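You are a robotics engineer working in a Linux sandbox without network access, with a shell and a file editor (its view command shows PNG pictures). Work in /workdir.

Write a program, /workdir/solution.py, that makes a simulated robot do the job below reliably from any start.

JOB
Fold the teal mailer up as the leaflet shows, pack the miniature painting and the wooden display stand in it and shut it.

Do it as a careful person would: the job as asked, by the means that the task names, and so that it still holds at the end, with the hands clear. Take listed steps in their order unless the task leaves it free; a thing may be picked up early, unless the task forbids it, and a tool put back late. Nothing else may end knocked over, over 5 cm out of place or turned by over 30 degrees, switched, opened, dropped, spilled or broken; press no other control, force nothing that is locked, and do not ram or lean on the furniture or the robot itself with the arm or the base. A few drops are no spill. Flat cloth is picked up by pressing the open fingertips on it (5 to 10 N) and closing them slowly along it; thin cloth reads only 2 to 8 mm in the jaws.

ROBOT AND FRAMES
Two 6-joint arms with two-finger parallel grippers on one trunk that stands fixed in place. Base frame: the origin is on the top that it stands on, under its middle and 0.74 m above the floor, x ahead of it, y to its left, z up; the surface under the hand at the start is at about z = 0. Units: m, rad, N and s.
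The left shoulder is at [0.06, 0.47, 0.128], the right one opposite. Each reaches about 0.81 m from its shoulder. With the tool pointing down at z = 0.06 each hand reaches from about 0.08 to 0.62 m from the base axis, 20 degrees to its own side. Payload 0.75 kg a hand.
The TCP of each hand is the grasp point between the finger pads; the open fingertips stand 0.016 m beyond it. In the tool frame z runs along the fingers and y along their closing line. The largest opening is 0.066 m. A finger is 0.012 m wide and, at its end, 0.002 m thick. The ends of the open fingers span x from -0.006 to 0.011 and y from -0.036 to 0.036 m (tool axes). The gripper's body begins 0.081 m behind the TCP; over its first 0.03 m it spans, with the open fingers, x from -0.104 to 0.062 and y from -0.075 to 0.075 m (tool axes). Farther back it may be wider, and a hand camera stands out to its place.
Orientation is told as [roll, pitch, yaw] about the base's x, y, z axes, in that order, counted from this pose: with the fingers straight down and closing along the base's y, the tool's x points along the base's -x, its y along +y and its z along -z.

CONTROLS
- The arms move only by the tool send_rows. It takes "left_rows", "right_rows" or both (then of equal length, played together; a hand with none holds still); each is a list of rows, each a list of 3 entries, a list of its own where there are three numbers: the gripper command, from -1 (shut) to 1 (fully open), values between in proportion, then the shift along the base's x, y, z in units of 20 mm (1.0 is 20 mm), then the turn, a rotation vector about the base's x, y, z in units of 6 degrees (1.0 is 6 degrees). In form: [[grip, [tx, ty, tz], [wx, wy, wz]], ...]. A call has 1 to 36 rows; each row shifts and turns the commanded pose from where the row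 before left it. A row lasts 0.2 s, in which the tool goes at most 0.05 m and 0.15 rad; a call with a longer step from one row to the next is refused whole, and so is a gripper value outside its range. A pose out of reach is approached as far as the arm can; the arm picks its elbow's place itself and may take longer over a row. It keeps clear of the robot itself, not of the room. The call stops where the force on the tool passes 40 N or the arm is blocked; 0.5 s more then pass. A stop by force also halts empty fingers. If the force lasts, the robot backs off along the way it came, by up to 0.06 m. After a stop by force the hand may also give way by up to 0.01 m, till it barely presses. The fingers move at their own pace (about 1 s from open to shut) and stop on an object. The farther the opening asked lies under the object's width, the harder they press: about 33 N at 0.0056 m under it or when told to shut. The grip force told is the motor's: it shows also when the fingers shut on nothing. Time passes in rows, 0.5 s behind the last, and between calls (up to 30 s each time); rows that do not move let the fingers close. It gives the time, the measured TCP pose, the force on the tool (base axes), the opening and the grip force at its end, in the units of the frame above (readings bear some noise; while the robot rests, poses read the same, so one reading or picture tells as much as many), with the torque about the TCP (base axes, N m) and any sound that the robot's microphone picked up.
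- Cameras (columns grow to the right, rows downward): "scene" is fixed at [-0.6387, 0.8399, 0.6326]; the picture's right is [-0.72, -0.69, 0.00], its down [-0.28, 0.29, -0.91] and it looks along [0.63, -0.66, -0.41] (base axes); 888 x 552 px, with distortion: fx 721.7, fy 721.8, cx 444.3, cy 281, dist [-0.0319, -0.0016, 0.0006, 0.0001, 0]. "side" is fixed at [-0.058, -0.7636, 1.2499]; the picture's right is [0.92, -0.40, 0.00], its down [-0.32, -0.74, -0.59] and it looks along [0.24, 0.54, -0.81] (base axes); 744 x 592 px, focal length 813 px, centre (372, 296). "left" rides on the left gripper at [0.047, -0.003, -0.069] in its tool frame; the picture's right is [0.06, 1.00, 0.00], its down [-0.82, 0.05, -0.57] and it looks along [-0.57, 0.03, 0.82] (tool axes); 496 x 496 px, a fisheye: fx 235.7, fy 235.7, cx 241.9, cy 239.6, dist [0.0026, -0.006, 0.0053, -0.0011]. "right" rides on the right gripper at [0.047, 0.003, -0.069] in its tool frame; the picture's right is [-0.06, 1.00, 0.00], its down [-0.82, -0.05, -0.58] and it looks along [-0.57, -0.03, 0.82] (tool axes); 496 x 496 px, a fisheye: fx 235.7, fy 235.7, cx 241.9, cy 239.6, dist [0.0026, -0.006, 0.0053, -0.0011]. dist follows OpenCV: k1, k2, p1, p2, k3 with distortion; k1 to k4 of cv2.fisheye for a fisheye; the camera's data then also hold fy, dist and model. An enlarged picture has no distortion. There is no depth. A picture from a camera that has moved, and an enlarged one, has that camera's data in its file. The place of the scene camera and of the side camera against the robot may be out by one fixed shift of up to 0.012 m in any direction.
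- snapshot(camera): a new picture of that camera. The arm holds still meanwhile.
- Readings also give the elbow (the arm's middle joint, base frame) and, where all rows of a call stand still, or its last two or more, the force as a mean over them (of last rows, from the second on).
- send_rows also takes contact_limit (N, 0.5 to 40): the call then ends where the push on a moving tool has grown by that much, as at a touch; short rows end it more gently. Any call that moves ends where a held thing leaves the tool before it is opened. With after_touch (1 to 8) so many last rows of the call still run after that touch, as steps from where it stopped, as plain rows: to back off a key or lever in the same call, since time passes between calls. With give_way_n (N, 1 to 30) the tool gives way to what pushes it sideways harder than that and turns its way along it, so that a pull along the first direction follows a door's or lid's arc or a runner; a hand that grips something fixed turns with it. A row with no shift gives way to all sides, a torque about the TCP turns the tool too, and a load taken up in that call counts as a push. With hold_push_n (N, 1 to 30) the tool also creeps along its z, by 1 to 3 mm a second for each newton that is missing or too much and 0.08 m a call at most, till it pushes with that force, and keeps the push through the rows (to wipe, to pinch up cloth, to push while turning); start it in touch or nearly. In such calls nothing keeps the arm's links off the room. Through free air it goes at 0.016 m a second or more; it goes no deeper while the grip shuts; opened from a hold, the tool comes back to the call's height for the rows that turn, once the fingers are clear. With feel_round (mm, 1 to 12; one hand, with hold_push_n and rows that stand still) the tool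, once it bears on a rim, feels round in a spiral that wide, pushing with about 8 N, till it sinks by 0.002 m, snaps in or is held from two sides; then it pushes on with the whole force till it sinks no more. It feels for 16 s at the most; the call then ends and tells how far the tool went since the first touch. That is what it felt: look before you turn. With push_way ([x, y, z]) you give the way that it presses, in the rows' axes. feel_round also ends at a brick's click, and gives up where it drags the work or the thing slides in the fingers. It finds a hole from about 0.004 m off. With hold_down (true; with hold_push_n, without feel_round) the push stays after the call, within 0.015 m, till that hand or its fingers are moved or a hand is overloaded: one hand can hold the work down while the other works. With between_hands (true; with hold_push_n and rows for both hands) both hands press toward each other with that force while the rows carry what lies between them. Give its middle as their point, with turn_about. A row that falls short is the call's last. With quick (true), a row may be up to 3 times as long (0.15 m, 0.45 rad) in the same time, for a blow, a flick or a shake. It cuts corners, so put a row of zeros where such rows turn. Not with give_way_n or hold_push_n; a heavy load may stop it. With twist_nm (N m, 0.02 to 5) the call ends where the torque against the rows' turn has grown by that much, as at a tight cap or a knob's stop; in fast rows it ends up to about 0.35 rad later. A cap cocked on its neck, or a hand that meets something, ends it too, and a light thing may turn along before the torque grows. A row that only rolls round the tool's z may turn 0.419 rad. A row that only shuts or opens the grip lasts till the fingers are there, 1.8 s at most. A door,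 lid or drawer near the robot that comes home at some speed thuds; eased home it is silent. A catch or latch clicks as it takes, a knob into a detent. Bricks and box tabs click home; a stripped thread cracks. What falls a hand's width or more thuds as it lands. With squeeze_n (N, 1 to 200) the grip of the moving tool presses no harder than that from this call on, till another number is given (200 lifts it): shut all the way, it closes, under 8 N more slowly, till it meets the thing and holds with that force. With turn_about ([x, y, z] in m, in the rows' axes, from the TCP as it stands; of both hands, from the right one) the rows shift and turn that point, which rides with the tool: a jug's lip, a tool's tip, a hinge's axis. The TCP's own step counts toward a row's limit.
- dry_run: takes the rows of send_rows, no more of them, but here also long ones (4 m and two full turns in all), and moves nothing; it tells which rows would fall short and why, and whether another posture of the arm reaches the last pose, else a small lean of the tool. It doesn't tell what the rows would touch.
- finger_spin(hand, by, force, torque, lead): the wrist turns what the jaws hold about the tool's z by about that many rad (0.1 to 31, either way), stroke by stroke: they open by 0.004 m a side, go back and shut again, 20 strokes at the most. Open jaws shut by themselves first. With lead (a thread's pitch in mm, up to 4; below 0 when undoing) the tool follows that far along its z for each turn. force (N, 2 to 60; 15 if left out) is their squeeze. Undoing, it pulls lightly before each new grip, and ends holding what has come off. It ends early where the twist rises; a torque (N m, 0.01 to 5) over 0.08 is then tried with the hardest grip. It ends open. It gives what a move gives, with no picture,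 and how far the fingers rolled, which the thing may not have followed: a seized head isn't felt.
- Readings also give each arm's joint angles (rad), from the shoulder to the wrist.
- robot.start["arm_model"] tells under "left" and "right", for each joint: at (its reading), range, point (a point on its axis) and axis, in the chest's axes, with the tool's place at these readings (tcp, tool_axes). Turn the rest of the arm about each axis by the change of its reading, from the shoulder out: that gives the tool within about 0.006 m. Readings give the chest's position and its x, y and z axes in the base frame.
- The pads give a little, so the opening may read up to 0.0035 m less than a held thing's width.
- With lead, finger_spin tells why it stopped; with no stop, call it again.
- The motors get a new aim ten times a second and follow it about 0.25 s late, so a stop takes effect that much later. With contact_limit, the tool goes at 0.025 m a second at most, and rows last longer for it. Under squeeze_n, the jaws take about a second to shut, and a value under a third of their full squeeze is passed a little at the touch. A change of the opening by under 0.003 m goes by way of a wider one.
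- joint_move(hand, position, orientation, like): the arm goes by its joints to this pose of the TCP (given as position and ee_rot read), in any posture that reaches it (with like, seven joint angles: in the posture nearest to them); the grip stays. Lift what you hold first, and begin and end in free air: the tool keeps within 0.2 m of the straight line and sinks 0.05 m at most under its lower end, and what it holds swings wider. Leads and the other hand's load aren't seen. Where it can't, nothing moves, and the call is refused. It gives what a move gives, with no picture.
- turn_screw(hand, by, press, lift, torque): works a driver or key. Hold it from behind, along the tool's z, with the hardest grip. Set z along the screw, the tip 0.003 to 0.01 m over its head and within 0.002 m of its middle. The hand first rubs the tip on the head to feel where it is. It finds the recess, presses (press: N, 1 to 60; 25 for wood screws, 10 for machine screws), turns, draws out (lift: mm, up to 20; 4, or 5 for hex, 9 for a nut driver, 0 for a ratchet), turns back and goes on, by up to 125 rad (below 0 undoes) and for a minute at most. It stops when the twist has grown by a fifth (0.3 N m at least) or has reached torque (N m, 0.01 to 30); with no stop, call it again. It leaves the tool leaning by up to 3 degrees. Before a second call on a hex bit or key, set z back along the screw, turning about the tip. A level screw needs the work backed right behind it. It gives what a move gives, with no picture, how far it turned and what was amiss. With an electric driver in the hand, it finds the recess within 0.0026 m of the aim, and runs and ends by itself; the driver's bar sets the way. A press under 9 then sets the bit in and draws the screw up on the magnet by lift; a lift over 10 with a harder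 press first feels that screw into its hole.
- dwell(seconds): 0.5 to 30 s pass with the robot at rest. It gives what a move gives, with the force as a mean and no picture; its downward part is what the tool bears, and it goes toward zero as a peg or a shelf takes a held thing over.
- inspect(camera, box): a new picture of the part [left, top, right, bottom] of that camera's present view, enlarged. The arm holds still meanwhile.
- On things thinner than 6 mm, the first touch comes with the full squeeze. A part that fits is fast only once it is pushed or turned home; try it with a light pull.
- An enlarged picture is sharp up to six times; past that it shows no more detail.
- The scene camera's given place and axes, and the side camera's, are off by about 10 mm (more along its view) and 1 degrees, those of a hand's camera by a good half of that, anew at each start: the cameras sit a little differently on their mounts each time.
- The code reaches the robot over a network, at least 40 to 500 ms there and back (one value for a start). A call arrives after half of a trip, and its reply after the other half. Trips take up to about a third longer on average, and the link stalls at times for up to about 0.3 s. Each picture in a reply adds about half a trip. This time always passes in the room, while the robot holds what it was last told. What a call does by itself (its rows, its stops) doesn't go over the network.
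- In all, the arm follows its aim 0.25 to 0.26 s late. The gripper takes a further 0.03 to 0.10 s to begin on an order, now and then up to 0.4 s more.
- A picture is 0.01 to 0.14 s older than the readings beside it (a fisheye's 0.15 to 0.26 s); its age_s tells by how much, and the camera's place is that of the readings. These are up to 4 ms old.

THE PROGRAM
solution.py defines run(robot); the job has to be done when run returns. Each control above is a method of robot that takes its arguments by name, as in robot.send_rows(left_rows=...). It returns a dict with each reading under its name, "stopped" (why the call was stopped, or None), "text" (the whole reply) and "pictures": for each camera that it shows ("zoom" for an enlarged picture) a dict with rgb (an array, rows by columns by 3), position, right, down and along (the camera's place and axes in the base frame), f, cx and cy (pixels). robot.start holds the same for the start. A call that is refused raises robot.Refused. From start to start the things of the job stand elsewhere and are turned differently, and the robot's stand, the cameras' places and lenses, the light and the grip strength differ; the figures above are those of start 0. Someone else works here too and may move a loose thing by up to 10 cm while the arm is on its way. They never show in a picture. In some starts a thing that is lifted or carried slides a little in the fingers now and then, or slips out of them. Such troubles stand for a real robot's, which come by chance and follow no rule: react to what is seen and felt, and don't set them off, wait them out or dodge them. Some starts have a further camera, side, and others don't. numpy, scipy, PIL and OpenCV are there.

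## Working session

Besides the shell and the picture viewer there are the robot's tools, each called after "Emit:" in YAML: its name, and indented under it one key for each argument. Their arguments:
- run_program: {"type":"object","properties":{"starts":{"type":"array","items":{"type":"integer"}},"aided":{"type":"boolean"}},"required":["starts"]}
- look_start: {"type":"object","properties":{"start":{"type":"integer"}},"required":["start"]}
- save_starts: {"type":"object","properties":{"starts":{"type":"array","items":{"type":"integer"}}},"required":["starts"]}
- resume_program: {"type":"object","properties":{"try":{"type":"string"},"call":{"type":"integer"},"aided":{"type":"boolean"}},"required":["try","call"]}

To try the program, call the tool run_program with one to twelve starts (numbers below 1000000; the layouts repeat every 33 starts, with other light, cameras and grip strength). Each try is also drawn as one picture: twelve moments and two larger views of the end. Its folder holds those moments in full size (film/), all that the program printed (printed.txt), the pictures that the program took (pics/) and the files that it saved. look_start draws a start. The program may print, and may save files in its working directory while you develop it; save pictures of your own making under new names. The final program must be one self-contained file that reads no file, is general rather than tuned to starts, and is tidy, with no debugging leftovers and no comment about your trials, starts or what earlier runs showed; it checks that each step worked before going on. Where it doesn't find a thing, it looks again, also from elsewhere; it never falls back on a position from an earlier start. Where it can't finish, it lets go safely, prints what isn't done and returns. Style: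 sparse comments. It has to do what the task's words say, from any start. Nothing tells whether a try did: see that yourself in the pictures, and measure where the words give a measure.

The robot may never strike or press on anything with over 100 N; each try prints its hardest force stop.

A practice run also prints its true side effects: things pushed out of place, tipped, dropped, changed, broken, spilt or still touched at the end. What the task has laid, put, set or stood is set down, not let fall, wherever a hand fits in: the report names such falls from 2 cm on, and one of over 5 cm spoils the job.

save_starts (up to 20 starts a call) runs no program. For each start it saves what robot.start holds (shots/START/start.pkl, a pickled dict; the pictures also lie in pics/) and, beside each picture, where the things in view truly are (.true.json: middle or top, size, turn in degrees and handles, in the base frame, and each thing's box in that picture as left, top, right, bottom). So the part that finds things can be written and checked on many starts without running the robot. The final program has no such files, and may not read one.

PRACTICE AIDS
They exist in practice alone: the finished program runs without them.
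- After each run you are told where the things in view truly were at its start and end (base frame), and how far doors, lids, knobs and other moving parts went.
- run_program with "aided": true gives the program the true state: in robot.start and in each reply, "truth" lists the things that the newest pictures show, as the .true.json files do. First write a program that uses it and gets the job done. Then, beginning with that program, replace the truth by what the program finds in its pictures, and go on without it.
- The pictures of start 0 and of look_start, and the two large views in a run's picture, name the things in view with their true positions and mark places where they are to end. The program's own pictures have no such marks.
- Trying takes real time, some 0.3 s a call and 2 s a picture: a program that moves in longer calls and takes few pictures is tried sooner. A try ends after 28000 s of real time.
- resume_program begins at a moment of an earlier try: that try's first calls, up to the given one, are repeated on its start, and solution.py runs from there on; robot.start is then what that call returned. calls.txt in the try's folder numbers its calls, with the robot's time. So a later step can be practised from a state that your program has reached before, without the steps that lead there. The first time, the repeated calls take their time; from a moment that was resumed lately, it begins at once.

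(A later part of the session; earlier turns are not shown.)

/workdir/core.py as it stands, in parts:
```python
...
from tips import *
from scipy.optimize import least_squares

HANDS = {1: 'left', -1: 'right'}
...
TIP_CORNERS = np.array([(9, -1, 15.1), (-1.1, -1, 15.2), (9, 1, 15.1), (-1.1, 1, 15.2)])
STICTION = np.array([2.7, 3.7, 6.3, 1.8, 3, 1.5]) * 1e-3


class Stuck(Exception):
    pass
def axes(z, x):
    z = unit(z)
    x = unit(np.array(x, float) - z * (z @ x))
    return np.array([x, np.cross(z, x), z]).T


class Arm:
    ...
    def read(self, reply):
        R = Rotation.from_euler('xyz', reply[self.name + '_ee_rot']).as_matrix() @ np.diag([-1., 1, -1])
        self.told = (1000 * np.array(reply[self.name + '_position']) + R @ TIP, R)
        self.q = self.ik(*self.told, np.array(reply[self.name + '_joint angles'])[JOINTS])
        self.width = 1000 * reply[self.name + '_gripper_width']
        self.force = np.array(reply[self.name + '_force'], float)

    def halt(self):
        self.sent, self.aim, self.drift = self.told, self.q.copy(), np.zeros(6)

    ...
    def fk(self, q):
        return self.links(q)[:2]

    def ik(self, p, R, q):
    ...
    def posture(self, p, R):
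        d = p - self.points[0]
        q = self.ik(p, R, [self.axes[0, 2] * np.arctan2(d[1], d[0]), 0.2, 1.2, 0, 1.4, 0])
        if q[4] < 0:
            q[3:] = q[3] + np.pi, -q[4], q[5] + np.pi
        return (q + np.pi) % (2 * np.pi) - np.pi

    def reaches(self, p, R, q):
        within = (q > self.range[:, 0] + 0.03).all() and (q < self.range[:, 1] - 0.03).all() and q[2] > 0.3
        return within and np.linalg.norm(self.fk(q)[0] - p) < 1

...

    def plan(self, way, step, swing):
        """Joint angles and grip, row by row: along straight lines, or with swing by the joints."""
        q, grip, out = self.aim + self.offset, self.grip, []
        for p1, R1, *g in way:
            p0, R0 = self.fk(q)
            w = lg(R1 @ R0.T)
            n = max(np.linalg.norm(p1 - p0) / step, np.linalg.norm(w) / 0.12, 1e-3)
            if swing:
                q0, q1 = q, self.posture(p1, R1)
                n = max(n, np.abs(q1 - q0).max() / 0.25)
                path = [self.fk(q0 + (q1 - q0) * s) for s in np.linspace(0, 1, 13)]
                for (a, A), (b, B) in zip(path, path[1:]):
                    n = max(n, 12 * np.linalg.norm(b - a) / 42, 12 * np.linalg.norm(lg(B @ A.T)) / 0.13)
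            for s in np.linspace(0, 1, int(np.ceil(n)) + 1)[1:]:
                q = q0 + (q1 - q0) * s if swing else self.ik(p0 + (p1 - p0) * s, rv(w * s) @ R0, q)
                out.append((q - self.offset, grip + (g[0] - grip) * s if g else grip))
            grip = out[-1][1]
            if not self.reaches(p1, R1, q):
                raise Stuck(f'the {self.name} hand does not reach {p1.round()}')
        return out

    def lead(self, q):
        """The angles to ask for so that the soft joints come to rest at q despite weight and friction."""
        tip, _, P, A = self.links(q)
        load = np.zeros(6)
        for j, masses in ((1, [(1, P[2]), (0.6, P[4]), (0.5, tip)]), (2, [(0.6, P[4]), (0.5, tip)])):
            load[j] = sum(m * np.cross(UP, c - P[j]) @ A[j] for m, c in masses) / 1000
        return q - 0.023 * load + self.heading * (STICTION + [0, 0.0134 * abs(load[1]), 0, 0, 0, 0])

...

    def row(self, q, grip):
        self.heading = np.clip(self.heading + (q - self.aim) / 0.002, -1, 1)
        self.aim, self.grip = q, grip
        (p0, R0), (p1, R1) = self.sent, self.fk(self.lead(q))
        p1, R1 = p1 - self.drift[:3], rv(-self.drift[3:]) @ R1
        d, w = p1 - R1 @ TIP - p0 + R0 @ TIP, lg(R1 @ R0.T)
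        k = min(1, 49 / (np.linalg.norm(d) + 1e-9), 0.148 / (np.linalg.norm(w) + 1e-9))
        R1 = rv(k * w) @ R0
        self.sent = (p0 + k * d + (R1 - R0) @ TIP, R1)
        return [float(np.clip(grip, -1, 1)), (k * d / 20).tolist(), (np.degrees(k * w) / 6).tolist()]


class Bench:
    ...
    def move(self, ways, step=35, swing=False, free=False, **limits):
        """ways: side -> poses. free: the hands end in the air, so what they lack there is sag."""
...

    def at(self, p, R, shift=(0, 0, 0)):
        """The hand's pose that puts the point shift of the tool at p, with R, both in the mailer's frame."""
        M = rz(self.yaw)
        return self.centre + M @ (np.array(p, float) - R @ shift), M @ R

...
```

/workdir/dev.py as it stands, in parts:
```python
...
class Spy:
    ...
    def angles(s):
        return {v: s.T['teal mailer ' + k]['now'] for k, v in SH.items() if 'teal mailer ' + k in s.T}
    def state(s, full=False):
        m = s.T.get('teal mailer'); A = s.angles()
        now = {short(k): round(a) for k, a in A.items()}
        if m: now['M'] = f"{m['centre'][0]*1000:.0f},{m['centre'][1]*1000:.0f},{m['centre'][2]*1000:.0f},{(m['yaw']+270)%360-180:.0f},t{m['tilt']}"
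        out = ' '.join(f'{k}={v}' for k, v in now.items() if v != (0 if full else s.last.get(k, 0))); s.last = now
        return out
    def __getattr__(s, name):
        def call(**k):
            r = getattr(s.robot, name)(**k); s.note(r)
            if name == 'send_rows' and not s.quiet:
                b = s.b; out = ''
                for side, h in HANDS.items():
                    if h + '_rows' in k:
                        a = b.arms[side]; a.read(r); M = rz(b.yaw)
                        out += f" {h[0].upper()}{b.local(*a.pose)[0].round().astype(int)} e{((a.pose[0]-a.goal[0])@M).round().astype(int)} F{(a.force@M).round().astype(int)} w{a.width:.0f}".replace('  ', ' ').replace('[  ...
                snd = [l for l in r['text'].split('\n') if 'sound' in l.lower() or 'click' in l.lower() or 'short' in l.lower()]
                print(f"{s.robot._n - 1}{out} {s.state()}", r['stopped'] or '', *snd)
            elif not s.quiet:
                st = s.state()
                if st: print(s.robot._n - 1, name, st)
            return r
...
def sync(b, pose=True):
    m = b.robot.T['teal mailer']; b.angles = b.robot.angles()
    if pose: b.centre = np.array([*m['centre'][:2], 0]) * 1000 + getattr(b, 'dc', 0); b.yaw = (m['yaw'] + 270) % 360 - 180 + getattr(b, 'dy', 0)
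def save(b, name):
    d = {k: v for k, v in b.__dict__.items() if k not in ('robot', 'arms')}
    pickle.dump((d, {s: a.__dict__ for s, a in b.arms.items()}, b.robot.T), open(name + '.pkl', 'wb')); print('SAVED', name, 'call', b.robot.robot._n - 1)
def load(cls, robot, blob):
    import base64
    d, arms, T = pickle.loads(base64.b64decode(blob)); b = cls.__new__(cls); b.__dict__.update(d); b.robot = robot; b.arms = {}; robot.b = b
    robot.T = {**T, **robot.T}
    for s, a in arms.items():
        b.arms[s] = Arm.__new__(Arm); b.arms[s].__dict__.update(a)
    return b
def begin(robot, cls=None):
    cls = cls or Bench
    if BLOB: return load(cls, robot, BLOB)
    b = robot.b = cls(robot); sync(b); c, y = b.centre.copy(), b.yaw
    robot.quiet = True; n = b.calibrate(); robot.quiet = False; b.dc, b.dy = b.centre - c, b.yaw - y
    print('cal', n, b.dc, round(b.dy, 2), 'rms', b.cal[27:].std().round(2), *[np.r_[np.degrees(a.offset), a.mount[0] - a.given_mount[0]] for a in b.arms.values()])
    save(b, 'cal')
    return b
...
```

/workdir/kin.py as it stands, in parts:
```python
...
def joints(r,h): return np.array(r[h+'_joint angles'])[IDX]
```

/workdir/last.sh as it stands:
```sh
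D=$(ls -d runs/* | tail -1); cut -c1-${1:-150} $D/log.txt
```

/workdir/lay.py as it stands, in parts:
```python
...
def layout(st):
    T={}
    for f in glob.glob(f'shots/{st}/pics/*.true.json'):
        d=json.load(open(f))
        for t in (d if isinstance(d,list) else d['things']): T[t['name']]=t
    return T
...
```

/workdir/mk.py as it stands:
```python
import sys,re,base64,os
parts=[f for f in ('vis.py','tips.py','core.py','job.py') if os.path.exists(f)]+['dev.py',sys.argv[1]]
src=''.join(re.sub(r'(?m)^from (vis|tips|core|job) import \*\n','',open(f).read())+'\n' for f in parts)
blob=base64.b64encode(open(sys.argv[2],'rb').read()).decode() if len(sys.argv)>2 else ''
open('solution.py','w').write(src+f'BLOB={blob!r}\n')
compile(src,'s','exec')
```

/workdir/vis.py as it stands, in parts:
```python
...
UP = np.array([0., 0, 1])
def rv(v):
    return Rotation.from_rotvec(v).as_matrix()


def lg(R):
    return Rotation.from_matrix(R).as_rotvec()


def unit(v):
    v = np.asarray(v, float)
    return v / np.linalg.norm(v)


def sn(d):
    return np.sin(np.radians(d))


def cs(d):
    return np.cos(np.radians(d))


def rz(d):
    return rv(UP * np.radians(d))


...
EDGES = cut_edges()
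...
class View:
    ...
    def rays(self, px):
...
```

```bash
cd /workdir && python3 - <<'EOF'
s=open('core.py').read()
s=s.replace("STICTION = np.array([2.7, 3.7, 6.3, 1.8, 3, 1.5]) * 1e-3\n","STICTION = np.array([2.7, 3.7, 6.3, 1.8, 3, 1.5]) * 1e-3\nSTIFFNESS = np.array([80, 280, 250, 80, 180, 40])\nGoal = namedtuple('Goal', 'p R grip push', defaults=(None, (0, 0, 0)))\n")
s=s.replace("from scipy.optimize import least_squares\n","from collections import namedtuple\nfrom scipy.optimize import least_squares\n")
s=s.replace("self.sent, self.aim, self.drift = self.told, self.q.copy(), np.zeros(6)","self.sent, self.aim, self.drift, self.push = self.told, self.q.copy(), np.zeros(6), np.zeros(3)")
old=s[s.index("    def plan(self"):s.index("    def lead(self")]
new='''    def plan(self, way, step, swing):
        """Joint angles, grip and push, row by row: along straight lines, or with swing by the joints."""
        q, grip, push, out = self.aim + self.offset, self.grip, self.push, []
        for goal in way:
            p1, R1, grip1, push1 = Goal(*goal)
            p0, R0 = self.fk(q)
            w, grip1 = lg(R1 @ R0.T), grip if grip1 is None else grip1
            n = max(np.linalg.norm(p1 - p0) / step, np.linalg.norm(w) / 0.12, np.linalg.norm(push1 - push) / 6, 1e-3)
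            if swing:
                q0, q1 = q, self.posture(p1, R1)
                n = max(n, np.abs(q1 - q0).max() / 0.25)
                path = [self.fk(q0 + (q1 - q0) * s) for s in np.linspace(0, 1, 13)]
                for (a, A), (b, B) in zip(path, path[1:]):
                    n = max(n, 12 * np.linalg.norm(b - a) / 42, 12 * np.linalg.norm(lg(B @ A.T)) / 0.13)
            for s in np.linspace(0, 1, int(np.ceil(n)) + 1)[1:]:
                q = q0 + (q1 - q0) * s if swing else self.ik(p0 + (p1 - p0) * s, rv(w * s) @ R0, q)
                out.append((q - self.offset, grip + (grip1 - grip) * s, push + (push1 - push) * s))
            grip, push = out[-1][1:]
            if not self.reaches(p1, R1, q):
                raise Stuck(f'the {self.name} hand does not reach {p1.round()}')
        return out

'''
s=s.replace(old,new)
s=s.replace('''come to rest at q despite weight and friction."""''','''come to rest at q despite weight, friction and the push."""''')
s=s.replace("        return q - 0.023 * load + self.heading","        give = np.cross(A, tip - P) @ self.push / 1000 / STIFFNESS\n        return q - 0.023 * load + give + self.heading")
s=s.replace("def row(self, q, grip):","def row(self, q, grip, push):").replace("self.aim, self.grip = q, grip","self.aim, self.grip, self.push = q, grip, push")
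s=s.replace("def at(self, p, R, shift=(0, 0, 0)):","def at(self, p, R, shift=(0, 0, 0), grip=None, push=(0, 0, 0)):")
s=s.replace("return self.centre + M @ (np.array(p, float) - R @ shift), M @ R","return Goal(self.centre + M @ (np.array(p, float) - R @ shift), M @ R, grip, M @ push)")
open('core.py','w').write(s)
d=open('dev.py').read()
d=d.replace("b.arms[s].__dict__.update(a)","b.arms[s].push = np.zeros(3); b.arms[s].__dict__.update(a)")
d=d.replace("r['stopped'] or '', *snd)","(r['stopped'] or '')[:75], *[l[:150] for l in snd])")
open('dev.py','w').write(d)
EOF
cat > e8.py <<'EOF'
def finger(R,d,w=66): return np.array([0,np.sign(R[:,1]@d)*w/2,0])
def main(robot):
    b=begin(robot); robot.quiet=True
    b.move({-1:b.at((-20,-250,120),axes((0,0,-1),(0,-1,0)))},swing=True,free=True)
    sync(b); s=1; A=b.arms[s]; d=np.array([1.,0,0]); t=np.array([0,1.,0])
    def Q(a,z,P=0,grip=None,u=-67.,w=66):
        R=axes(d*sn(3-a)-UP*cs(3-a),t); return b.at((u,70,z),R,finger(R,d,w),grip,-P*UP)
    b.move({s:Q(0,30,0,1)},swing=True,free=True); b.move({s:Q(0,10)},step=10,free=True)
    robot.quiet=False
    b.move({s:Q(0,3)},step=4)
    b.move({s:Q(0,3,20)},step=4)
    b.move({s:Q(0,3,20,0.5)},squeeze_n=12)
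    for a in (3,6,10,15,20,26,33,40): b.move({s:Q(a,3,20)},step=3)
    b.move({s:Q(a,3,0,1)}); b.move({s:Q(a,30,u=-80)})
EOF
python3 mk.py e8.py runs/020_start23/cal.pkl
```

```text
(no output)
```

Emit:
resume_program:
  try: "020_start23"
  call: 20
  aided: true

```text
start 23: the program ran to its end; ended at 60 s after 16 calls; force stops 0; side effects: none; picture: runs/029_start23/film.png
truly, at the start (base frame, m): teal mailer middle [0.217, 0.042, 0.002], turned -84.0 degrees; miniature painting middle [0.35, 0.441, 0.008], turned 47.0 degrees; teal mailer inside top [0.221, 0.042, 0.003], turned -84.0 degrees; wooden display stand middle [0.066, -0.298, 0.008], turned -8.0 degrees; teal mailer right back ear middle [0.326, -0.083, 0.002], turned to 0.0 degrees (shut 90.0, open 0.0); teal mailer right lid wing middle [0.423, -0.059, 0.002], turned to 0.0 degrees (shut 90.0, open 0.0); teal mailer right outer wall middle [0.23, -0.098, 0.002], turned to 0.0 degrees (shut 90.0, open 0.0); teal mailer right wall top middle [0.233, -0.132, 0.002], turned to 0.0 degrees (shut 90.0, open 0.0); teal mailer back wall middle [0.314, 0.051, 0.002], turned to -0.0 degrees (shut 90.0, open 0.0); teal mailer right inner wall middle [0.237, -0.166, 0.002], turned to 0.0 degrees (shut 90.0, open 0.0); orange colour block middle [0.338, -0.24, 0.008], turned -7.0 degrees; teal mailer lid middle [0.41, 0.06, 0.002], turned to -0.0 degrees (shut 90.0, open 0.0); teal mailer right front ear middle [0.133, -0.102, 0.002], turned to -0.0 degrees (shut 90.0, open 0.0); teal mailer left back ear middle [0.3, 0.185, 0.002], turned to 0.0 degrees (shut 90.0, open 0.0); teal mailer tuck flap middle [0.503, 0.069, 0.002], turned to -0.0 degrees (shut 90.0, open 0.0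); teal mailer left outer wall middle [0.203, 0.181, 0.002], turned to 0.0 degrees (shut 90.0, open 0.0)
truly, at the end (base frame, m): teal mailer middle [0.212, 0.041, 0.002], turned -84.0 degrees; miniature painting middle [0.35, 0.441, 0.008], turned 47.0 degrees; teal mailer inside top [0.216, 0.042, 0.003], turned -84.0 degrees; wooden display stand middle [0.066, -0.298, 0.008], turned -8.0 degrees; teal mailer front wall middle [0.115, 0.032, 0.002], turned to 0.1 degrees (shut 90.0, open 0.0); teal mailer left front ear middle [0.103, 0.166, 0.002], turned to 0.0 degrees (shut 90.0, open 0.0); teal mailer left outer wall middle [0.199, 0.181, 0.002], turned to 0.0 degrees (shut 90.0, open 0.0); teal mailer right inner wall middle [0.233, -0.167, 0.002], turned to -0.0 degrees (shut 90.0, open 0.0); teal mailer right wall top middle [0.229, -0.133, 0.002], turned to -0.0 degrees (shut 90.0, open 0.0); teal mailer left wall top middle [0.195, 0.215, 0.002], turned to -0.0 degrees (shut 90.0, open 0.0); teal mailer right outer wall middle [0.226, -0.098, 0.002], turned to 0.0 degrees (shut 90.0, open 0.0); orange colour block middle [0.338, -0.24, 0.008], turned -7.0 degrees; teal mailer left inner wall middle [0.192, 0.249, 0.002], turned to -0.0 degrees (shut 90.0, open 0.0); teal mailer right front ear middle [0.129, -0.102, 0.002], turned to 0.0 degrees (shut 90.0, open 0.0); teal mailer right back ear middle [0.322, -0.083, 0.002], turned to 0.0 degrees (shut 90.0, open 0.0); teal mailer left back ear middle [0.295, 0.185, 0.002], turned to 0.0 degrees (shut 90.0, open 0.0)
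truly, parts that move: teal mailer right back ear turns from 90 (shut) to 0 (open) degrees: 0 at the start, 0 to 0 on the way, 0 at the end; teal mailer right lid wing turns from 90 (shut) to 0 (open) degrees: 0 at the start, 0 to 0 on the way, 0 at the end; teal mailer right outer wall turns from 90 (shut) to 0 (open) degrees: 0 at the start, 0 to 0.1 on the way, 0 at the end; teal mailer right wall top turns from 90 (shut) to 0 (open) degrees: 0 at the start, 0 to 0 on the way, -0 at the end; teal mailer back wall turns from 90 (shut) to 0 (open) degrees: -0 at the start, -0 to -0 on the way, -0 at the end; teal mailer right inner wall turns from 90 (shut) to 0 (open) degrees: 0 at the start, 0 to 0 on the way, -0 at the end; teal mailer lid turns from 90 (shut) to 0 (open) degrees: -0 at the start, -0 to -0 on the way, -0 at the end; teal mailer right front ear turns from 90 (shut) to 0 (open) degrees: -0 at the start, -0 to -0 on the way, 0 at the end
```

```bash
cd /workdir && sh last.sh 200
```

```text
4 L[-101 70 3] e[-1 0 1] F[1 1 10] w66 M=217,42,2,6,t0 
5 L[-101 70 2] e[-1 0 1] F[0 0 30] w65  
6 L[-105 70 2] e[-5 0 1] F[-3 -1 32] w56 M=212,41,2,6,t0 
7 L[-105 70 3] e[-5 0 0] F[-3 -2 15] w57 F=3 
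8 L[-105 70 5] e[-5 0 1] F[-3 -3 13] w57 F=6 
9 L[-105 70 8] e[-5 0 1] F[-2 0 15] w57 F=10 M=212,42,2,6,t0 
10 L[-101 70 9] e[-2 0 -1] F[-1 0 21] w49 F=0 M=211,42,2,6,t0 
11 L[-101 70 11] e[-2 0 -2] F[-1 2 19] w49  
12 L[-100 70 14] e[-2 0 -2] F[-1 1 16] w48  
13 L[-98 70 17] e[-3 0 -3] F[-1 0 16] w48  
14 L[-96 70 19] e[-3 0 -4] F[-3 -1 15] w48  
15 L[-102 69 25] e[-9 -1 2] F[-3 3 7] w65 M=212,41,2,6,t0 
16 L[-106 70 48] e[0 0 -2] F[0 -1 -3] w66  
```

```bash
cd /workdir && cat > e8.py <<'EOF'
def finger(R,d,w=66): return np.array([0,np.sign(R[:,1]@d)*w/2,0])
def main(robot):
    b=begin(robot); robot.quiet=True
    b.move({-1:b.at((-20,-250,120),axes((0,0,-1),(0,-1,0)))},swing=True,free=True)
    s=1; A=b.arms[s]
    def pry(name,hinge,d,t,r,sq,P,angs,off=2.5):
        sync(b); d=np.array([*d,0.]); t=np.array([*t,0.]); h=np.array([*hinge,3.])+d*(66-r-off)
        def Q(a,z=0,P=0,grip=None,w=66,back=0):
            R=axes(d*sn(3-a)-UP*cs(3-a),t); return b.at(h+UP*z-d*back,R,finger(R,d,w),grip,-P*UP)
        b.move({s:Q(0,30,0,1)},swing=True,free=True); b.move({s:Q(0,8)},step=10,free=True)
        b.move({s:[Q(0,0),Q(0,0,P/2)]},step=4); out=''
        def now(): return f" ({robot.angles()[name]:.0f}|w{A.width:.0f}|F{A.force[2]:.0f})"
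        b.move({s:Q(0,0,P/2,0.5)},squeeze_n=sq); out+=now(); w=A.width+3
        for a in angs: b.move({s:Q(a,0,P,w=w)},step=3); out+=now()
        b.move({s:Q(a,0,0,1,w=w)}); b.move({s:Q(a,30,back=10)},squeeze_n=200)
        print(name,sq,P,out,robot.state())
    pry('front',(-66.5,70),(1,0),(0,1),63.5,22,20,(3,10,15,20,26,35,45))
    pry(('wing',1),(210,97),(0,-1),(-1,0),54,15,15,(3,10,15,20,26,35,45),5)
    pry(('inner',1),(0,178),(0,-1),(-1,0),62,18,18,(3,10,15,20,26,35,45))
    pry(('backear',1),(92,105),(0,-1),(-1,0),63,12,15,(3,10,15,20,26,35,45))
EOF
python3 mk.py e8.py runs/020_start23/cal.pkl
```

```text
(no output)
```

Emit:
resume_program:
  try: "020_start23"
  call: 20
  aided: true

```text
start 23: the program ran to its end; ended at 117 s after 53 calls; force stops 0; side effects: none; picture: runs/030_start23/film.png
truly, at the start (base frame, m): teal mailer middle [0.217, 0.042, 0.002], turned -84.0 degrees; miniature painting middle [0.35, 0.441, 0.008], turned 47.0 degrees; teal mailer inside top [0.221, 0.042, 0.003], turned -84.0 degrees; wooden display stand middle [0.066, -0.298, 0.008], turned -8.0 degrees; teal mailer right back ear middle [0.326, -0.083, 0.002], turned to 0.0 degrees (shut 90.0, open 0.0); teal mailer right lid wing middle [0.423, -0.059, 0.002], turned to 0.0 degrees (shut 90.0, open 0.0); teal mailer right outer wall middle [0.23, -0.098, 0.002], turned to 0.0 degrees (shut 90.0, open 0.0); teal mailer right wall top middle [0.233, -0.132, 0.002], turned to 0.0 degrees (shut 90.0, open 0.0); teal mailer back wall middle [0.314, 0.051, 0.002], turned to -0.0 degrees (shut 90.0, open 0.0); teal mailer right inner wall middle [0.237, -0.166, 0.002], turned to 0.0 degrees (shut 90.0, open 0.0); orange colour block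 middle [0.338, -0.24, 0.008], turned -7.0 degrees; teal mailer lid middle [0.41, 0.06, 0.002], turned to -0.0 degrees (shut 90.0, open 0.0); teal mailer right front ear middle [0.133, -0.102, 0.002], turned to -0.0 degrees (shut 90.0, open 0.0); teal mailer left back ear middle [0.3, 0.185, 0.002], turned to 0.0 degrees (shut 90.0, open 0.0); teal mailer tuck flap middle [0.503, 0.069, 0.002], turned to -0.0 degrees (shut 90.0, open 0.0); teal mailer left outer wall middle [0.203, 0.181, 0.002], turned to 0.0 degrees (shut 90.0, open 0.0)
truly, at the end (base frame, m): teal mailer middle [0.22, 0.039, 0.002], turned -85.0 degrees; miniature painting middle [0.35, 0.441, 0.008], turned 47.0 degrees; teal mailer inside top [0.224, 0.039, 0.003], turned -85.0 degrees; wooden display stand middle [0.066, -0.298, 0.008], turned -8.0 degrees; teal mailer left back ear middle [0.305, 0.18, 0.011], turned to 18.2 degrees (shut 90.0, open 0.0); teal mailer left outer wall middle [0.208, 0.178, 0.002], turned to 0.0 degrees (shut 90.0, open 0.0); teal mailer left lid wing middle [0.406, 0.174, 0.009], turned to 18.7 degrees (shut 90.0, open 0.0); teal mailer left wall top middle [0.206, 0.213, 0.002], turned to -0.2 degrees (shut 90.0, open 0.0); teal mailer left inner wall middle [0.203, 0.246, 0.011], turned to 17.1 degrees (shut 90.0, open 0.0); teal mailer back wall middle [0.318, 0.047, 0.002], turned to -0.0 degrees (shut 90.0, open 0.0); teal mailer right inner wall middle [0.238, -0.17, 0.002], turned to -0.0 degrees (shut 90.0, open 0.0); teal mailer right wall top middle [0.235, -0.136, 0.002], turned to -0.0 degrees (shut 90.0, open 0.0); teal mailer right outer wall middle [0.232, -0.101, 0.002], turned to 0.0 degrees (shut 90.0, open 0.0); teal mailer lid middle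 [0.414, 0.055, 0.002], turned to 0.0 degrees (shut 90.0, open 0.0); orange colour block middle [0.338, -0.24, 0.008], turned -7.0 degrees; teal mailer right front ear middle [0.135, -0.104, 0.002], turned to 0.1 degrees (shut 90.0, open 0.0)
truly, parts that move: teal mailer right back ear turns from 90 (shut) to 0 (open) degrees: 0 at the start, 0 to 0 on the way, 0 at the end; teal mailer right lid wing turns from 90 (shut) to 0 (open) degrees: 0 at the start, 0 to 0 on the way, 0 at the end; teal mailer right outer wall turns from 90 (shut) to 0 (open) degrees: 0 at the start, 0 to 0.1 on the way, 0 at the end; teal mailer right wall top turns from 90 (shut) to 0 (open) degrees: 0 at the start, 0 to 0 on the way, -0 at the end; teal mailer back wall turns from 90 (shut) to 0 (open) degrees: -0 at the start, -0 to -0 on the way, -0 at the end; teal mailer right inner wall turns from 90 (shut) to 0 (open) degrees: 0 at the start, 0 to 0 on the way, -0 at the end; teal mailer lid turns from 90 (shut) to 0 (open) degrees: -0 at the start, -0 to 0.1 on the way, 0 at the end; teal mailer right front ear turns from 90 (shut) to 0 (open) degrees: -0 at the start, -0 to 0.1 on the way, 0.1 at the end
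```

```bash
cd /workdir && sh last.sh 300
```

```text
front 22 20  (0|w52|F18) (3|w52|F16) (0|w48|F20) (0|w48|F22) (0|w48|F20) (0|w48|F19) (0|w48|F20) (0|w47|F19) M=218,41,2,6,t0
('wing', 1) 15 15  (0|w55|F19) (4|w56|F22) (10|w55|F21) (16|w54|F21) (21|w54|F21) (27|w53|F20) (36|w52|F20) (46|w51|F20) lw=19 M=220,38,2,5,t0
('inner', 1) 18 18  (0|w58|F28) (4|w58|F26) (10|w58|F25) (15|w58|F25) (20|w58|F24) (25|w58|F24) (34|w58|F24) (44|w58|F24) li=17
('backear', 1) 12 15  (0|w58|F20) (3|w58|F22) (10|w58|F22) (15|w58|F22) (20|w58|F21) (26|w58|F20) (35|w58|F21) (44|w58|F21) lbe=18 M=220,39,2,5,t0
```

```bash
cd /workdir && cat lay.py | head -60; ls pics | head -40
```

```text
from vis import *
import json,glob,pickle
def layout(st):
    T={}
    for f in glob.glob(f'shots/{st}/pics/*.true.json'):
        d=json.load(open(f))
        for t in (d if isinstance(d,list) else d['things']): T[t['name']]=t
    return T
if __name__=='__main__':
  ims=[]; names=set()
  for st in range(33):
    T=layout(st); im=np.full((200,250,3),255,np.uint8); S=0.25
    px=lambda p: np.round(np.c_[125-np.array(p)[:,1]*S,175-np.array(p)[:,0]*S]*16).astype(np.int32)
    m=T['teal mailer']; c=np.array(m['centre'][:2])*1000; M=rz(m['yaw']+90)[:2,:2]
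    for n,P in PANELS.items(): cv2.polylines(im,[px(np.array(P[3])@M.T+c)],True,(130,130,0),1,cv2.LINE_AA,4)
    cv2.circle(im,(125,175),12,(0,0,0),-1)
    for n,t in T.items():
        if n.startswith('teal') or n.startswith('goal') or 'size' not in t: continue
        names.add(n); a,b=np.array(t['size'][:2])*500
        col=(0,0,255) if 'painting' in n else (0,140,0) if 'display' in n else (120,120,120)
        cv2.polylines(im,[px(np.array([(a,b),(a,-b),(-a,-b),(-a,b)])@rz(t['yaw'])[:2,:2].T+np.array(t['centre'][:2])*1000)],True,col,2 if col[0]==0 else 1,cv2.LINE_AA,4)
    cv2.putText(im,f"{st} {c[0]:.0f},{c[1]:.0f},{m['yaw']+90:.0f}",(2,12),0,0.45,(0,0,0),1); im[-1]=0; im[:,-1]=0
    ims.append(im)
  ims+=[ims[0]*0]*3
  cv2.imwrite('pics/m.png',np.vstack([np.hstack(ims[i:i+6]) for i in range(0,36,6)])); print(names)
m.png
m2.png
rect0.png
side0.png
side1.png
side2.png
```

```bash
cd /workdir && cat > t13.py <<'EOF'
from lay import *
from scipy.spatial import cKDTree
pts=np.concatenate([e[0][:,:2] for e in EDGES.values()])
def rect(t):
    a,b=np.array(t['size'][:2])*500; g=np.array([(x,y) for x in np.linspace(-a,a,15) for y in np.linspace(-b,b,11)])
    return g@rz(t['yaw'])[:2,:2].T+np.array(t['centre'][:2])*1000
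for st in range(33):
    T=layout(st); m=T['teal mailer']; c=np.array(m['centre'][:2])*1000; y0=m['yaw']+90
    O={n:rect(t) for n,t in T.items() if not n.startswith('teal') and 'size' in t and 'centre' in t and not n.startswith('goal')}
    O['leaf']=np.array([(x,y) for x in range(410,500,5) for y in range(-500,-70,5)],float)
    tr={n:cKDTree(o) for n,o in O.items()}
    def clear(c,y):
        p=pts@rz(y)[:2,:2].T+c; return {n:t.query(p)[0].min() for n,t in tr.items()}
    best=None
    for x in range(270,130,-10):
        ok=[(min(clear(np.array([x,y]),w).values())-abs(w)*0.3-abs(y)*0.05,x,y,w) for y in range(-20,100,10) for w in range(-10,31,5)]
        b=max(ok)
        if min(clear(np.array(b[1:3]),b[3]).values())>8: best=b; break
    print(st,c.round(),round(y0),{n.split()[0][:4]:(np.array(T[n]['centre'][:2])*1000).round().astype(int).tolist() for n in O if n!='leaf'},'min',{n[:4]:round(v) for n,v in clear(c,y0).items() if v<30},'->',best and best[1:])
EOF
python3 t13.py | tr -d "'" | cut -c1-190
```

```text
0 [192.  80.] 2 {mini: [564, 304], wood: [53, -289], oran: [338, -240]} min {leaf: 12} -> (270, 90, 10)
1 [196.  64.] 33 {mini: [272, 398], wood: [106, -195], leaf: [543, -283], oran: [338, -240], blue: [538, 220]} min {blue: 11} -> (230, 90, 0)
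2 [179.  86.] -6 {mini: [418, 399], wood: [162, -361], oran: [338, -240]} min {leaf: 8} -> (270, 90, 10)
3 [172. 101.] 12 {mini: [294, 360], wood: [28, -261], leaf: [543, -284], oran: [338, -240], blue: [538, 220]} min {blue: 27} -> (210, 30, 25)
4 [150.  -6.] 14 {mini: [349, 304], wood: [212, -468], blue: [488, 120], oran: [288, -340]} min {blue: 3, leaf: 1} -> (260, 70, 5)
5 [163.  96.] 8 {mini: [271, 330], wood: [188, -340], oran: [338, -240], blue: [538, 220]} min {mini: 17} -> (210, 30, 25)
6 [204.  30.] 22 {mini: [344, 318], wood: [133, -251], oran: [338, -240]} min {mini: 23, oran: 20} -> (270, 80, 15)
7 [187.  11.] 19 {mini: [406, 289], wood: [95, -231], oran: [338, -240], blue: [538, 220]} min {oran: 7, leaf: 5} -> (230, 90, 0)
8 [174.  28.] 30 {mini: [346, 367], wood: [239, -435], oran: [338, -290], blue: [538, 170]} min {blue: 26} -> (210, -20, 30)
9 [181.   0.] 17 {mini: [366, 282], wood: [23, -207]} min {leaf: 1} -> (250, 50, 10)
10 [158.   3.] -3 {mini: [434, 264], wood: [146, -337], blue: [488, 170]} min {leaf: 0} -> (170, 80, -10)
11 [196. -67.] 21 {mini: [318, 318], wood: [14, -305], blue: [538, 120]} min {blue: 28, leaf: 1} -> (190, -20, 30)
12 [163.  93.] -1 {mini: [314, 383], wood: [236, -267], oran: [338, -240], blue: [538, 220]} min {leaf: 22} -> (230, 90, 0)
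13 [159.  15.] -3 {mini: [506, 272], wood: [236, -323], oran: [338, -290], leaf: [523, -355]} min {leaf: 1} -> (250, 60, 10)
14 [190.  61.] 4 {mini: [286, 371], wood: [279, -361], oran: [338, -240]} min {leaf: 0} -> (270, 80, 15)
15 [179.  61.] 7 {mini: [310, 310], wood: [128, -308], oran: [338, -240]} min {leaf: 12} -> (260, 70, 20)
16 [205. -46.] 29 {mini: [366, 301], wood: [193, -289], blue: [538, 120]} min {wood: 21, blue: 12, leaf: 0} -> (190, -20, 30)
17 [182.  95.] 27 {mini: [249, 407], wood: [95, -293], oran: [338, -240]} min {} -> (270, 90, 10)
18 [197.  84.] 6 {mini: [463, 335], wood: [215, -269], oran: [338, -240]} min {leaf: 29} -> (270, 90, 5)
19 [140.  33.] 7 {mini: [317, 462], wood: [65, -286], oran: [288, -240]} min {oran: 29, leaf: 17} -> (270, 90, 10)
20 [170. -38.] 16 {mini: [236, 222], wood: [76, -289], blue: [538, 120]} min {mini: 26, leaf: 1} -> (140, 0, 10)
21 [165.  68.] 23 {mini: [392, 443], wood: [51, -308], oran: [338, -240]} min {} -> (270, 90, 10)
22 [147. -36.] -5 {mini: [334, 332], wood: [272, -412], oran: [338, -290], leaf: [543, -382]} min {leaf: 0} -> (270, 80, 15)
23 [217.  42.] 6 {mini: [350, 441], wood: [66, -298], oran: [338, -240]} min {oran: 20, leaf: 0} -> (270, 90, 10)
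24 [180.  83.] 0 {mini: [328, 316], wood: [226, -346], oran: [338, -240]} min {leaf: 7} -> (270, 70, 15)
25 [205. -34.] -2 {mini: [392, 305], wood: [37, -244], blue: [538, 120]} min {leaf: 1} -> (270, 90, 0)
26 [173.  31.] 20 {mini: [384, 384], wood: [164, -338], blue: [538, 220]} min {leaf: 30} -> (230, 90, 0)
27 [177.  -9.] 26 {mini: [294, 324], wood: [36, -248], blue: [538, 120]} min {blue: 21, leaf: 12} -> (190, -20, 30)
28 [207.  72.] -12 {mini: [377, 336], wood: [89, -282], oran: [338, -240]} min {mini: 27, leaf: 0} -> (270, 90, 10)
29 [205. -72.] 10 {mini: [282, 329], wood: [242, -379], oran: [338, -340]} min {wood: 29, oran: 11, leaf: 0} -> (260, 70, 20)
30 [175.  12.] 11 {mini: [373, 260], wood: [218, -396], oran: [338, -290]} min {mini: 19, leaf: 1} -> (220, 90, 30)
31 [217.  20.] 17 {mini: [307, 279], wood: [85, -268], blue: [538, 220]} min {blue: 10, leaf: 6} -> (220, 0, 25)
32 [195.  59.] -14 {mini: [226, 378], wood: [111, -260], oran: [338, -240]} min {leaf: 0} -> (270, 80, 5)
```

```bash
cd /workdir && cat > e10.py <<'EOF'
def finger(R,d,w=66): return np.array([0,np.sign(R[:,1]@d)*w/2,0])
def main(robot):
    b=begin(robot); robot.quiet=True
    b.move({-1:b.at((-20,-250,120),axes((0,0,-1),(0,-1,0)))},swing=True,free=True)
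    s=1; A=b.arms[s]
    def pry(name,hinge,d,t,r,sq,P,angs,off=2.):
        sync(b); d=np.array([*d,0.]); t=np.array([*t,0.]); h=np.array([*hinge,3.])+d*(66-r-off)
        def Q(a,z=0,P=0,grip=None,w=66,back=0):
            R=axes(d*sn(2.5-a)-UP*cs(2.5-a),t); return b.at(h+UP*z-d*back,R,finger(R,d,w),grip,-P*UP)
        b.move({s:Q(0,30,0,1)},swing=True,free=True); b.move({s:Q(0,8)},step=10,free=True)
        b.move({s:[Q(0,1),Q(0,1,P/2)]},step=4); out=''
        def now(): return f" ({robot.angles()[name]:.0f}|w{A.width:.0f}|F{A.force[2]:.0f})"
        b.move({s:Q(0,1,P/2,0.5)},squeeze_n=9); out+=now(); w=A.width+3
        b.move({s:Q(3,1,P,w=w)}); out+=now()
        b.move({s:Q(3,1,P,0.4,w=w)},squeeze_n=sq); out+=now()
        for a in angs: b.move({s:Q(a,1,P,w=w)},step=3); out+=now()
        b.move({s:Q(a,0,0,1,w=w)}); b.move({s:Q(a,30,back=10)},squeeze_n=200)
        print(name,sq,P,out,robot.state())
    pry('front',(-66.5,70),(1,0),(0,1),63.5,20,28,(10,15,20,26,35,45))
    b.move({1:b.at((-100,150,100),axes((0.5,-0.5,-1),(0,1,0)))},swing=True); sync(b); save(b,'pried')
    RH=axes((-0.3,0.5,-1),(0,-1,0))
    b.move({-1:b.at((25,40,50),RH,grip=-1)},swing=True,free=True); b.move({-1:b.at((25,40,10),RH)},step=10,free=True)
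    robot.quiet=False
    b.move({-1:[b.at((25,40,4),RH),b.at((25,40,4),RH,push=(0,0,-25))]},step=4)
    z=unit((1,-0.45,-1.0)); R=axes(z,(0.4,1,0)); d=np.array([-1.,0,-1])
    def W(a,r=52,F=0,back=0):
        n=np.array([sn(a),0,cs(a)]); e=np.array([-cs(a),0,sn(a)])
        return b.at(np.array([-66.5,80,1.5])+e*r-n*(3+back),R,finger(R,d,30),30/33-1,n*F)
    b.move({1:W(15,85)},swing=True,free=True); b.move({1:W(10,70)},free=True)
    b.move({1:W(13)},step=5)
    for a in (25,40,55,70,85,100): b.move({1:W(a,F=4+a/12)},step=5)
    b.move({1:W(45,back=3)},step=5); b.move({1:W(100,F=12)},step=5)
    for k in range(2): robot.dwell(seconds=20)
    b.move({1:W(45,back=3)},step=5)
    for k in range(2): robot.dwell(seconds=20)
    b.move({1:[W(80,F=8),W(100,F=12),W(115,F=13)]},step=5); b.move({1:W(130,F=14)},step=5); b.move({1:[W(100),W(60)]},step=5)
    for k in range(2): robot.dwell(seconds=20)
EOF
python3 mk.py e10.py runs/020_start23/cal.pkl
```

```text
(no output)
```

Emit:
resume_program:
  try: "020_start23"
  call: 20
  aided: true

```text
start 23: the program ran to its end; ended at 221 s after 40 calls; force stops 0; side effects: mailer is still touched; mailer front is still touched; picture: runs/031_start23/film.png
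truly, at the start (base frame, m): teal mailer middle [0.217, 0.042, 0.002], turned -84.0 degrees; miniature painting middle [0.35, 0.441, 0.008], turned 47.0 degrees; teal mailer inside top [0.221, 0.042, 0.003], turned -84.0 degrees; wooden display stand middle [0.066, -0.298, 0.008], turned -8.0 degrees; teal mailer right back ear middle [0.326, -0.083, 0.002], turned to 0.0 degrees (shut 90.0, open 0.0); teal mailer right lid wing middle [0.423, -0.059, 0.002], turned to 0.0 degrees (shut 90.0, open 0.0); teal mailer right outer wall middle [0.23, -0.098, 0.002], turned to 0.0 degrees (shut 90.0, open 0.0); teal mailer right wall top middle [0.233, -0.132, 0.002], turned to 0.0 degrees (shut 90.0, open 0.0); teal mailer back wall middle [0.314, 0.051, 0.002], turned to -0.0 degrees (shut 90.0, open 0.0); teal mailer right inner wall middle [0.237, -0.166, 0.002], turned to 0.0 degrees (shut 90.0, open 0.0); orange colour block middle [0.338, -0.24, 0.008], turned -7.0 degrees; teal mailer lid middle [0.41, 0.06, 0.002], turned to -0.0 degrees (shut 90.0, open 0.0); teal mailer right front ear middle [0.133, -0.102, 0.002], turned to -0.0 degrees (shut 90.0, open 0.0); teal mailer left back ear middle [0.3, 0.185, 0.002], turned to 0.0 degrees (shut 90.0, open 0.0); teal mailer tuck flap middle [0.503, 0.069, 0.002], turned to -0.0 degrees (shut 90.0, open 0.0); teal mailer left outer wall middle [0.203, 0.181, 0.002], turned to 0.0 degrees (shut 90.0, open 0.0)
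truly, at the end (base frame, m): teal mailer middle [0.216, 0.043, 0.002], turned -85.0 degrees; miniature painting middle [0.35, 0.441, 0.008], turned 47.0 degrees; teal mailer inside top [0.22, 0.043, 0.003], turned -85.0 degrees; wooden display stand middle [0.066, -0.298, 0.008], turned -8.0 degrees; teal mailer left front ear middle [0.123, 0.169, 0.029], turned to -9.9 degrees (shut 90.0, open 0.0); teal mailer front wall middle [0.14, 0.036, 0.031], turned to 72.0 degrees (shut 90.0, open 0.0); teal mailer back wall middle [0.314, 0.051, 0.002], turned to 0.0 degrees (shut 90.0, open 0.0); teal mailer left outer wall middle [0.203, 0.182, 0.002], turned to 0.0 degrees (shut 90.0, open 0.0); teal mailer left back ear middle [0.3, 0.186, 0.002], turned to 0.0 degrees (shut 90.0, open 0.0); teal mailer left wall top middle [0.2, 0.217, 0.002], turned to -0.0 degrees (shut 90.0, open 0.0); teal mailer lid middle [0.409, 0.06, 0.002], turned to -0.0 degrees (shut 90.0, open 0.0); teal mailer left inner wall middle [0.197, 0.251, 0.002], turned to -0.0 degrees (shut 90.0, open 0.0); teal mailer right outer wall middle [0.228, -0.097, 0.002], turned to 0.0 degrees (shut 90.0, open 0.0); teal mailer right back ear middle [0.324, -0.083, 0.002], turned to 0.0 degrees (shut 90.0, open 0.0); teal mailer left lid wing middle [0.4, 0.18, 0.002], turned to 0.0 degrees (shut 90.0, open 0.0); teal mailer right front ear middle [0.147, -0.098, 0.029], turned to -9.9 degrees (shut 90.0, open 0.0)
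truly, parts that move: teal mailer right back ear turns from 90 (shut) to 0 (open) degrees: 0 at the start, 0 to 0 on the way, 0 at the end; teal mailer right lid wing turns from 90 (shut) to 0 (open) degrees: 0 at the start, 0 to 0 on the way, 0 at the end; teal mailer right outer wall turns from 90 (shut) to 0 (open) degrees: 0 at the start, 0 to 0.1 on the way, 0 at the end; teal mailer right wall top turns from 90 (shut) to 0 (open) degrees: 0 at the start, 0 to 0 on the way, -0 at the end; teal mailer back wall turns from 90 (shut) to 0 (open) degrees: -0 at the start, -0.1 to -0 on the way, 0 at the end; teal mailer right inner wall turns from 90 (shut) to 0 (open) degrees: 0 at the start, 0 to 0 on the way, -0 at the end; teal mailer lid turns from 90 (shut) to 0 (open) degrees: -0 at the start, -0 to -0 on the way, -0 at the end; teal mailer right front ear turns from 90 (shut) to 0 (open) degrees: -0 at the start, -20.5 to -0 on the way, -9.9 at the end
```

```bash
cd /workdir && sh last.sh 200
```

```text
front 20 28  (0|w61|F18) (3|w60|F20) (3|w60|F20) (10|w60|F23) (14|w60|F26) (20|w60|F27) (26|w60|F26) (34|w60|F27) (44|w60|F27) F=17 M=215,42,2,6,t0
SAVED pried call 16
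19 R[24 41 5] e[-1 1 1] F[0 -1 31] w0  
20 L[-140 77 31] e[0 1 -1] F[1 3 1] w30  
21 L[-127 76 22] e[0 0 1] F[-1 0 2] w30  
22 L[-109 75 20] e[0 -1 -1] F[-3 -3 -2] w30  
23 L[-108 75 22] e[-3 -1 -10] F[-3 -3 -3] w30 F=18  left hand out of reach, approached as far as the arm can: row 1 (row 1: the arm would meet the robot's body; short by 0.004 m and 0.0 rad)
24 L[-108 75 23] e[-9 -1 -21] F[-3 -4 -3] w30   left hand out of reach, approached as far as the arm can: row 1 (row 1: the arm would meet the robot's body; short by 0.005 m and 0.0 rad)
25 L[-108 75 23] e[-19 -1 -31] F[-3 -4 -2] w30   left hand out of reach, approached as far as the arm can: row 1 (row 1: the arm would meet the robot's body; short by 0.005 m and 0.0 rad)
26 L[-108 75 23] e[-30 -1 -38] F[-3 -4 -4] w30   left hand out of reach, approached as far as the arm can: row 1 (row 1: the arm would meet the robot's body; short by 0.005 m and 0.0 rad)
27 L[-108 75 23] e[-43 -1 -41] F[-3 -2 -3] w30   left hand out of reach, approached as far as the arm can: row 1 (row 1: the arm would meet the robot's body; short by 0.006 m and 0.0 rad)
28 L[-108 75 23] e[-57 -1 -41] F[-1 -4 -3] w30   left hand out of reach, approached as far as the arm can: row 1 (row 1: the arm would meet the robot's body; short by 0.005 m and 0.0 rad)
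29 L[-108 75 23] e[-10 -1 -22] F[-3 -3 -3] w30 F=19  left hand out of reach, approached as far as the arm can: row 1 (row 1: the arm would meet the robot's body; short by 0.011 m and 0.017 rad)
30 L[-54 79 44] e[-3 3 -21] F[-9 -7 -4] w32 F=99 
31 dwell F=105 M=215,42,2,5,t0
32 dwell F=107 M=216,43,2,5,t0
33 L[-91 77 31] e[8 1 -14] F[1 2 1] w30 F=58  left hand out of reach, approached as far as the arm can: row 10 (row 10: the arm would meet the robot's body; short by 0.007 m and 0.0 rad)
34 dwell F=57
36 L[-26 82 45] e[12 5 -16] F[-9 0 2] w31 F=136 lfe=-2 rfe=-2 
37 L[-21 82 39] e[5 5 -15] F[-13 10 19] w30 F=145 lfe=-20 rfe=-20 
38 L[-79 77 42] e[7 0 -14] F[2 3 1] w30 F=73 lfe=-10 rfe=-10 
39 dwell F=72
```

```bash
cd /workdir && cat > t13.py <<'EOF'
from lay import *
from scipy.spatial import cKDTree
pts=np.concatenate([e[0][:,:2] for e in EDGES.values()]); pts=pts[pts[:,0]<100]; pts=np.r_[pts,[(u,v) for u in (-10,10) for v in (-255,255)]]
def rect(t):
    a,b=np.array(t['size'][:2])*500; g=np.array([(x,y) for x in np.linspace(-a,a,15) for y in np.linspace(-b,b,11)])
    return g@rz(t['yaw'])[:2,:2].T+np.array(t['centre'][:2])*1000
out=[]
for st in range(33):
    T=layout(st); m=T['teal mailer']; c=np.array(m['centre'][:2])*1000; y0=m['yaw']+90
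    O={n:rect(t) for n,t in T.items() if not n.startswith('teal') and 'size' in t and 'centre' in t and not n.startswith('goal') and 'leaf' not in n}
    tr=cKDTree(np.concatenate(list(O.values())))
    def clear(c,y): return tr.query(pts@rz(y)[:2,:2].T+c)[0].min()
    C=sorted((((x-245)/1.)**2+(y/2.5)**2+(w*1.2)**2,x,y,w) for x in range(190,251,5) for y in range(-80,101,10) for w in range(-20,31,5))
    c0=min(10,clear(c,y0))
    for _,x,y,w in C:
        if clear(np.array([x,y]),w)>10 and all(clear(c+(np.array([x,y])-c)*s,y0+(w-y0)*s)>c0-4 for s in np.linspace(0,1,12)): break
    out.append(f'{st}:{x},{y},{w}')
print(*out)
EOF
python3 t13.py
```

```text
0:245,0,-5 1:245,30,-5 2:245,0,-5 3:245,0,-5 4:245,0,0 5:225,0,0 6:235,30,-5 7:240,40,0 8:245,0,0 9:245,0,0 10:245,0,0 11:245,0,0 12:245,20,-5 13:245,0,0 14:245,0,-5 15:245,0,-5 16:245,0,0 17:245,10,-5 18:245,20,-5 19:240,20,-15 20:240,-80,0 21:245,0,-5 22:245,0,0 23:245,0,-5 24:245,0,-5 25:245,0,0 26:245,0,0 27:245,0,0 28:245,0,-5 29:245,0,0 30:245,0,0 31:245,-10,5 32:245,0,-5
```

```bash
cd /workdir && python3 - <<'EOF'
from vis import *
import pickle
s=pickle.load(open('shots/0/start.pkl','rb')); v=View(s['pictures']['scene'])
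for px in [(632,15),(618,15),(646,15),(580,145),(567,145),(593,145),(520,290),(508,320),(505,345)]:
    d=v.R@v.rays([px])[0]; print(px,(v.p-d*v.p[1]/d[1]).round())
m=s['arm_model']['left']; print({k:np.round(m[k],3).tolist() for k in m})
EOF
python3 - <<'EOF'
import cv2
im=cv2.imread('/workdir/shots/23/pics/000_side.png'); im2=cv2.imread('/workdir/shots/23/pics/000_scene.png')
cv2.imwrite('/workdir/pics/m.png',cv2.resize(im2,None,fx=1,fy=1))
EOF
```

```text
(632, 15) [-155.   -0.  572.]
(618, 15) [-135.    0.  571.]
(646, 15) [-174.   -0.  573.]
(580, 145) [-94.   0. 399.]
(567, 145) [-72.   0. 395.]
(593, 145) [-114.   -0.  402.]
(520, 290) [ -2.   0. 149.]
(508, 320) [20.  0. 88.]
(505, 345) [24.  0. 39.]Traceback (most recent call last):
  File "<stdin>", line 6, in <module>
    return _wrapfunc(a, 'round', decimals=decimals, out=out)
    return _wrapit(obj, method, *args, **kwds)
    result = getattr(arr, method)(*args, **kwds)
numpy._core._exceptions._UFuncOutputCastingError: Cannot cast ufunc 'multiply' output from dtype('float64') to dtype('bool') with casting rule 'same_kind'
```

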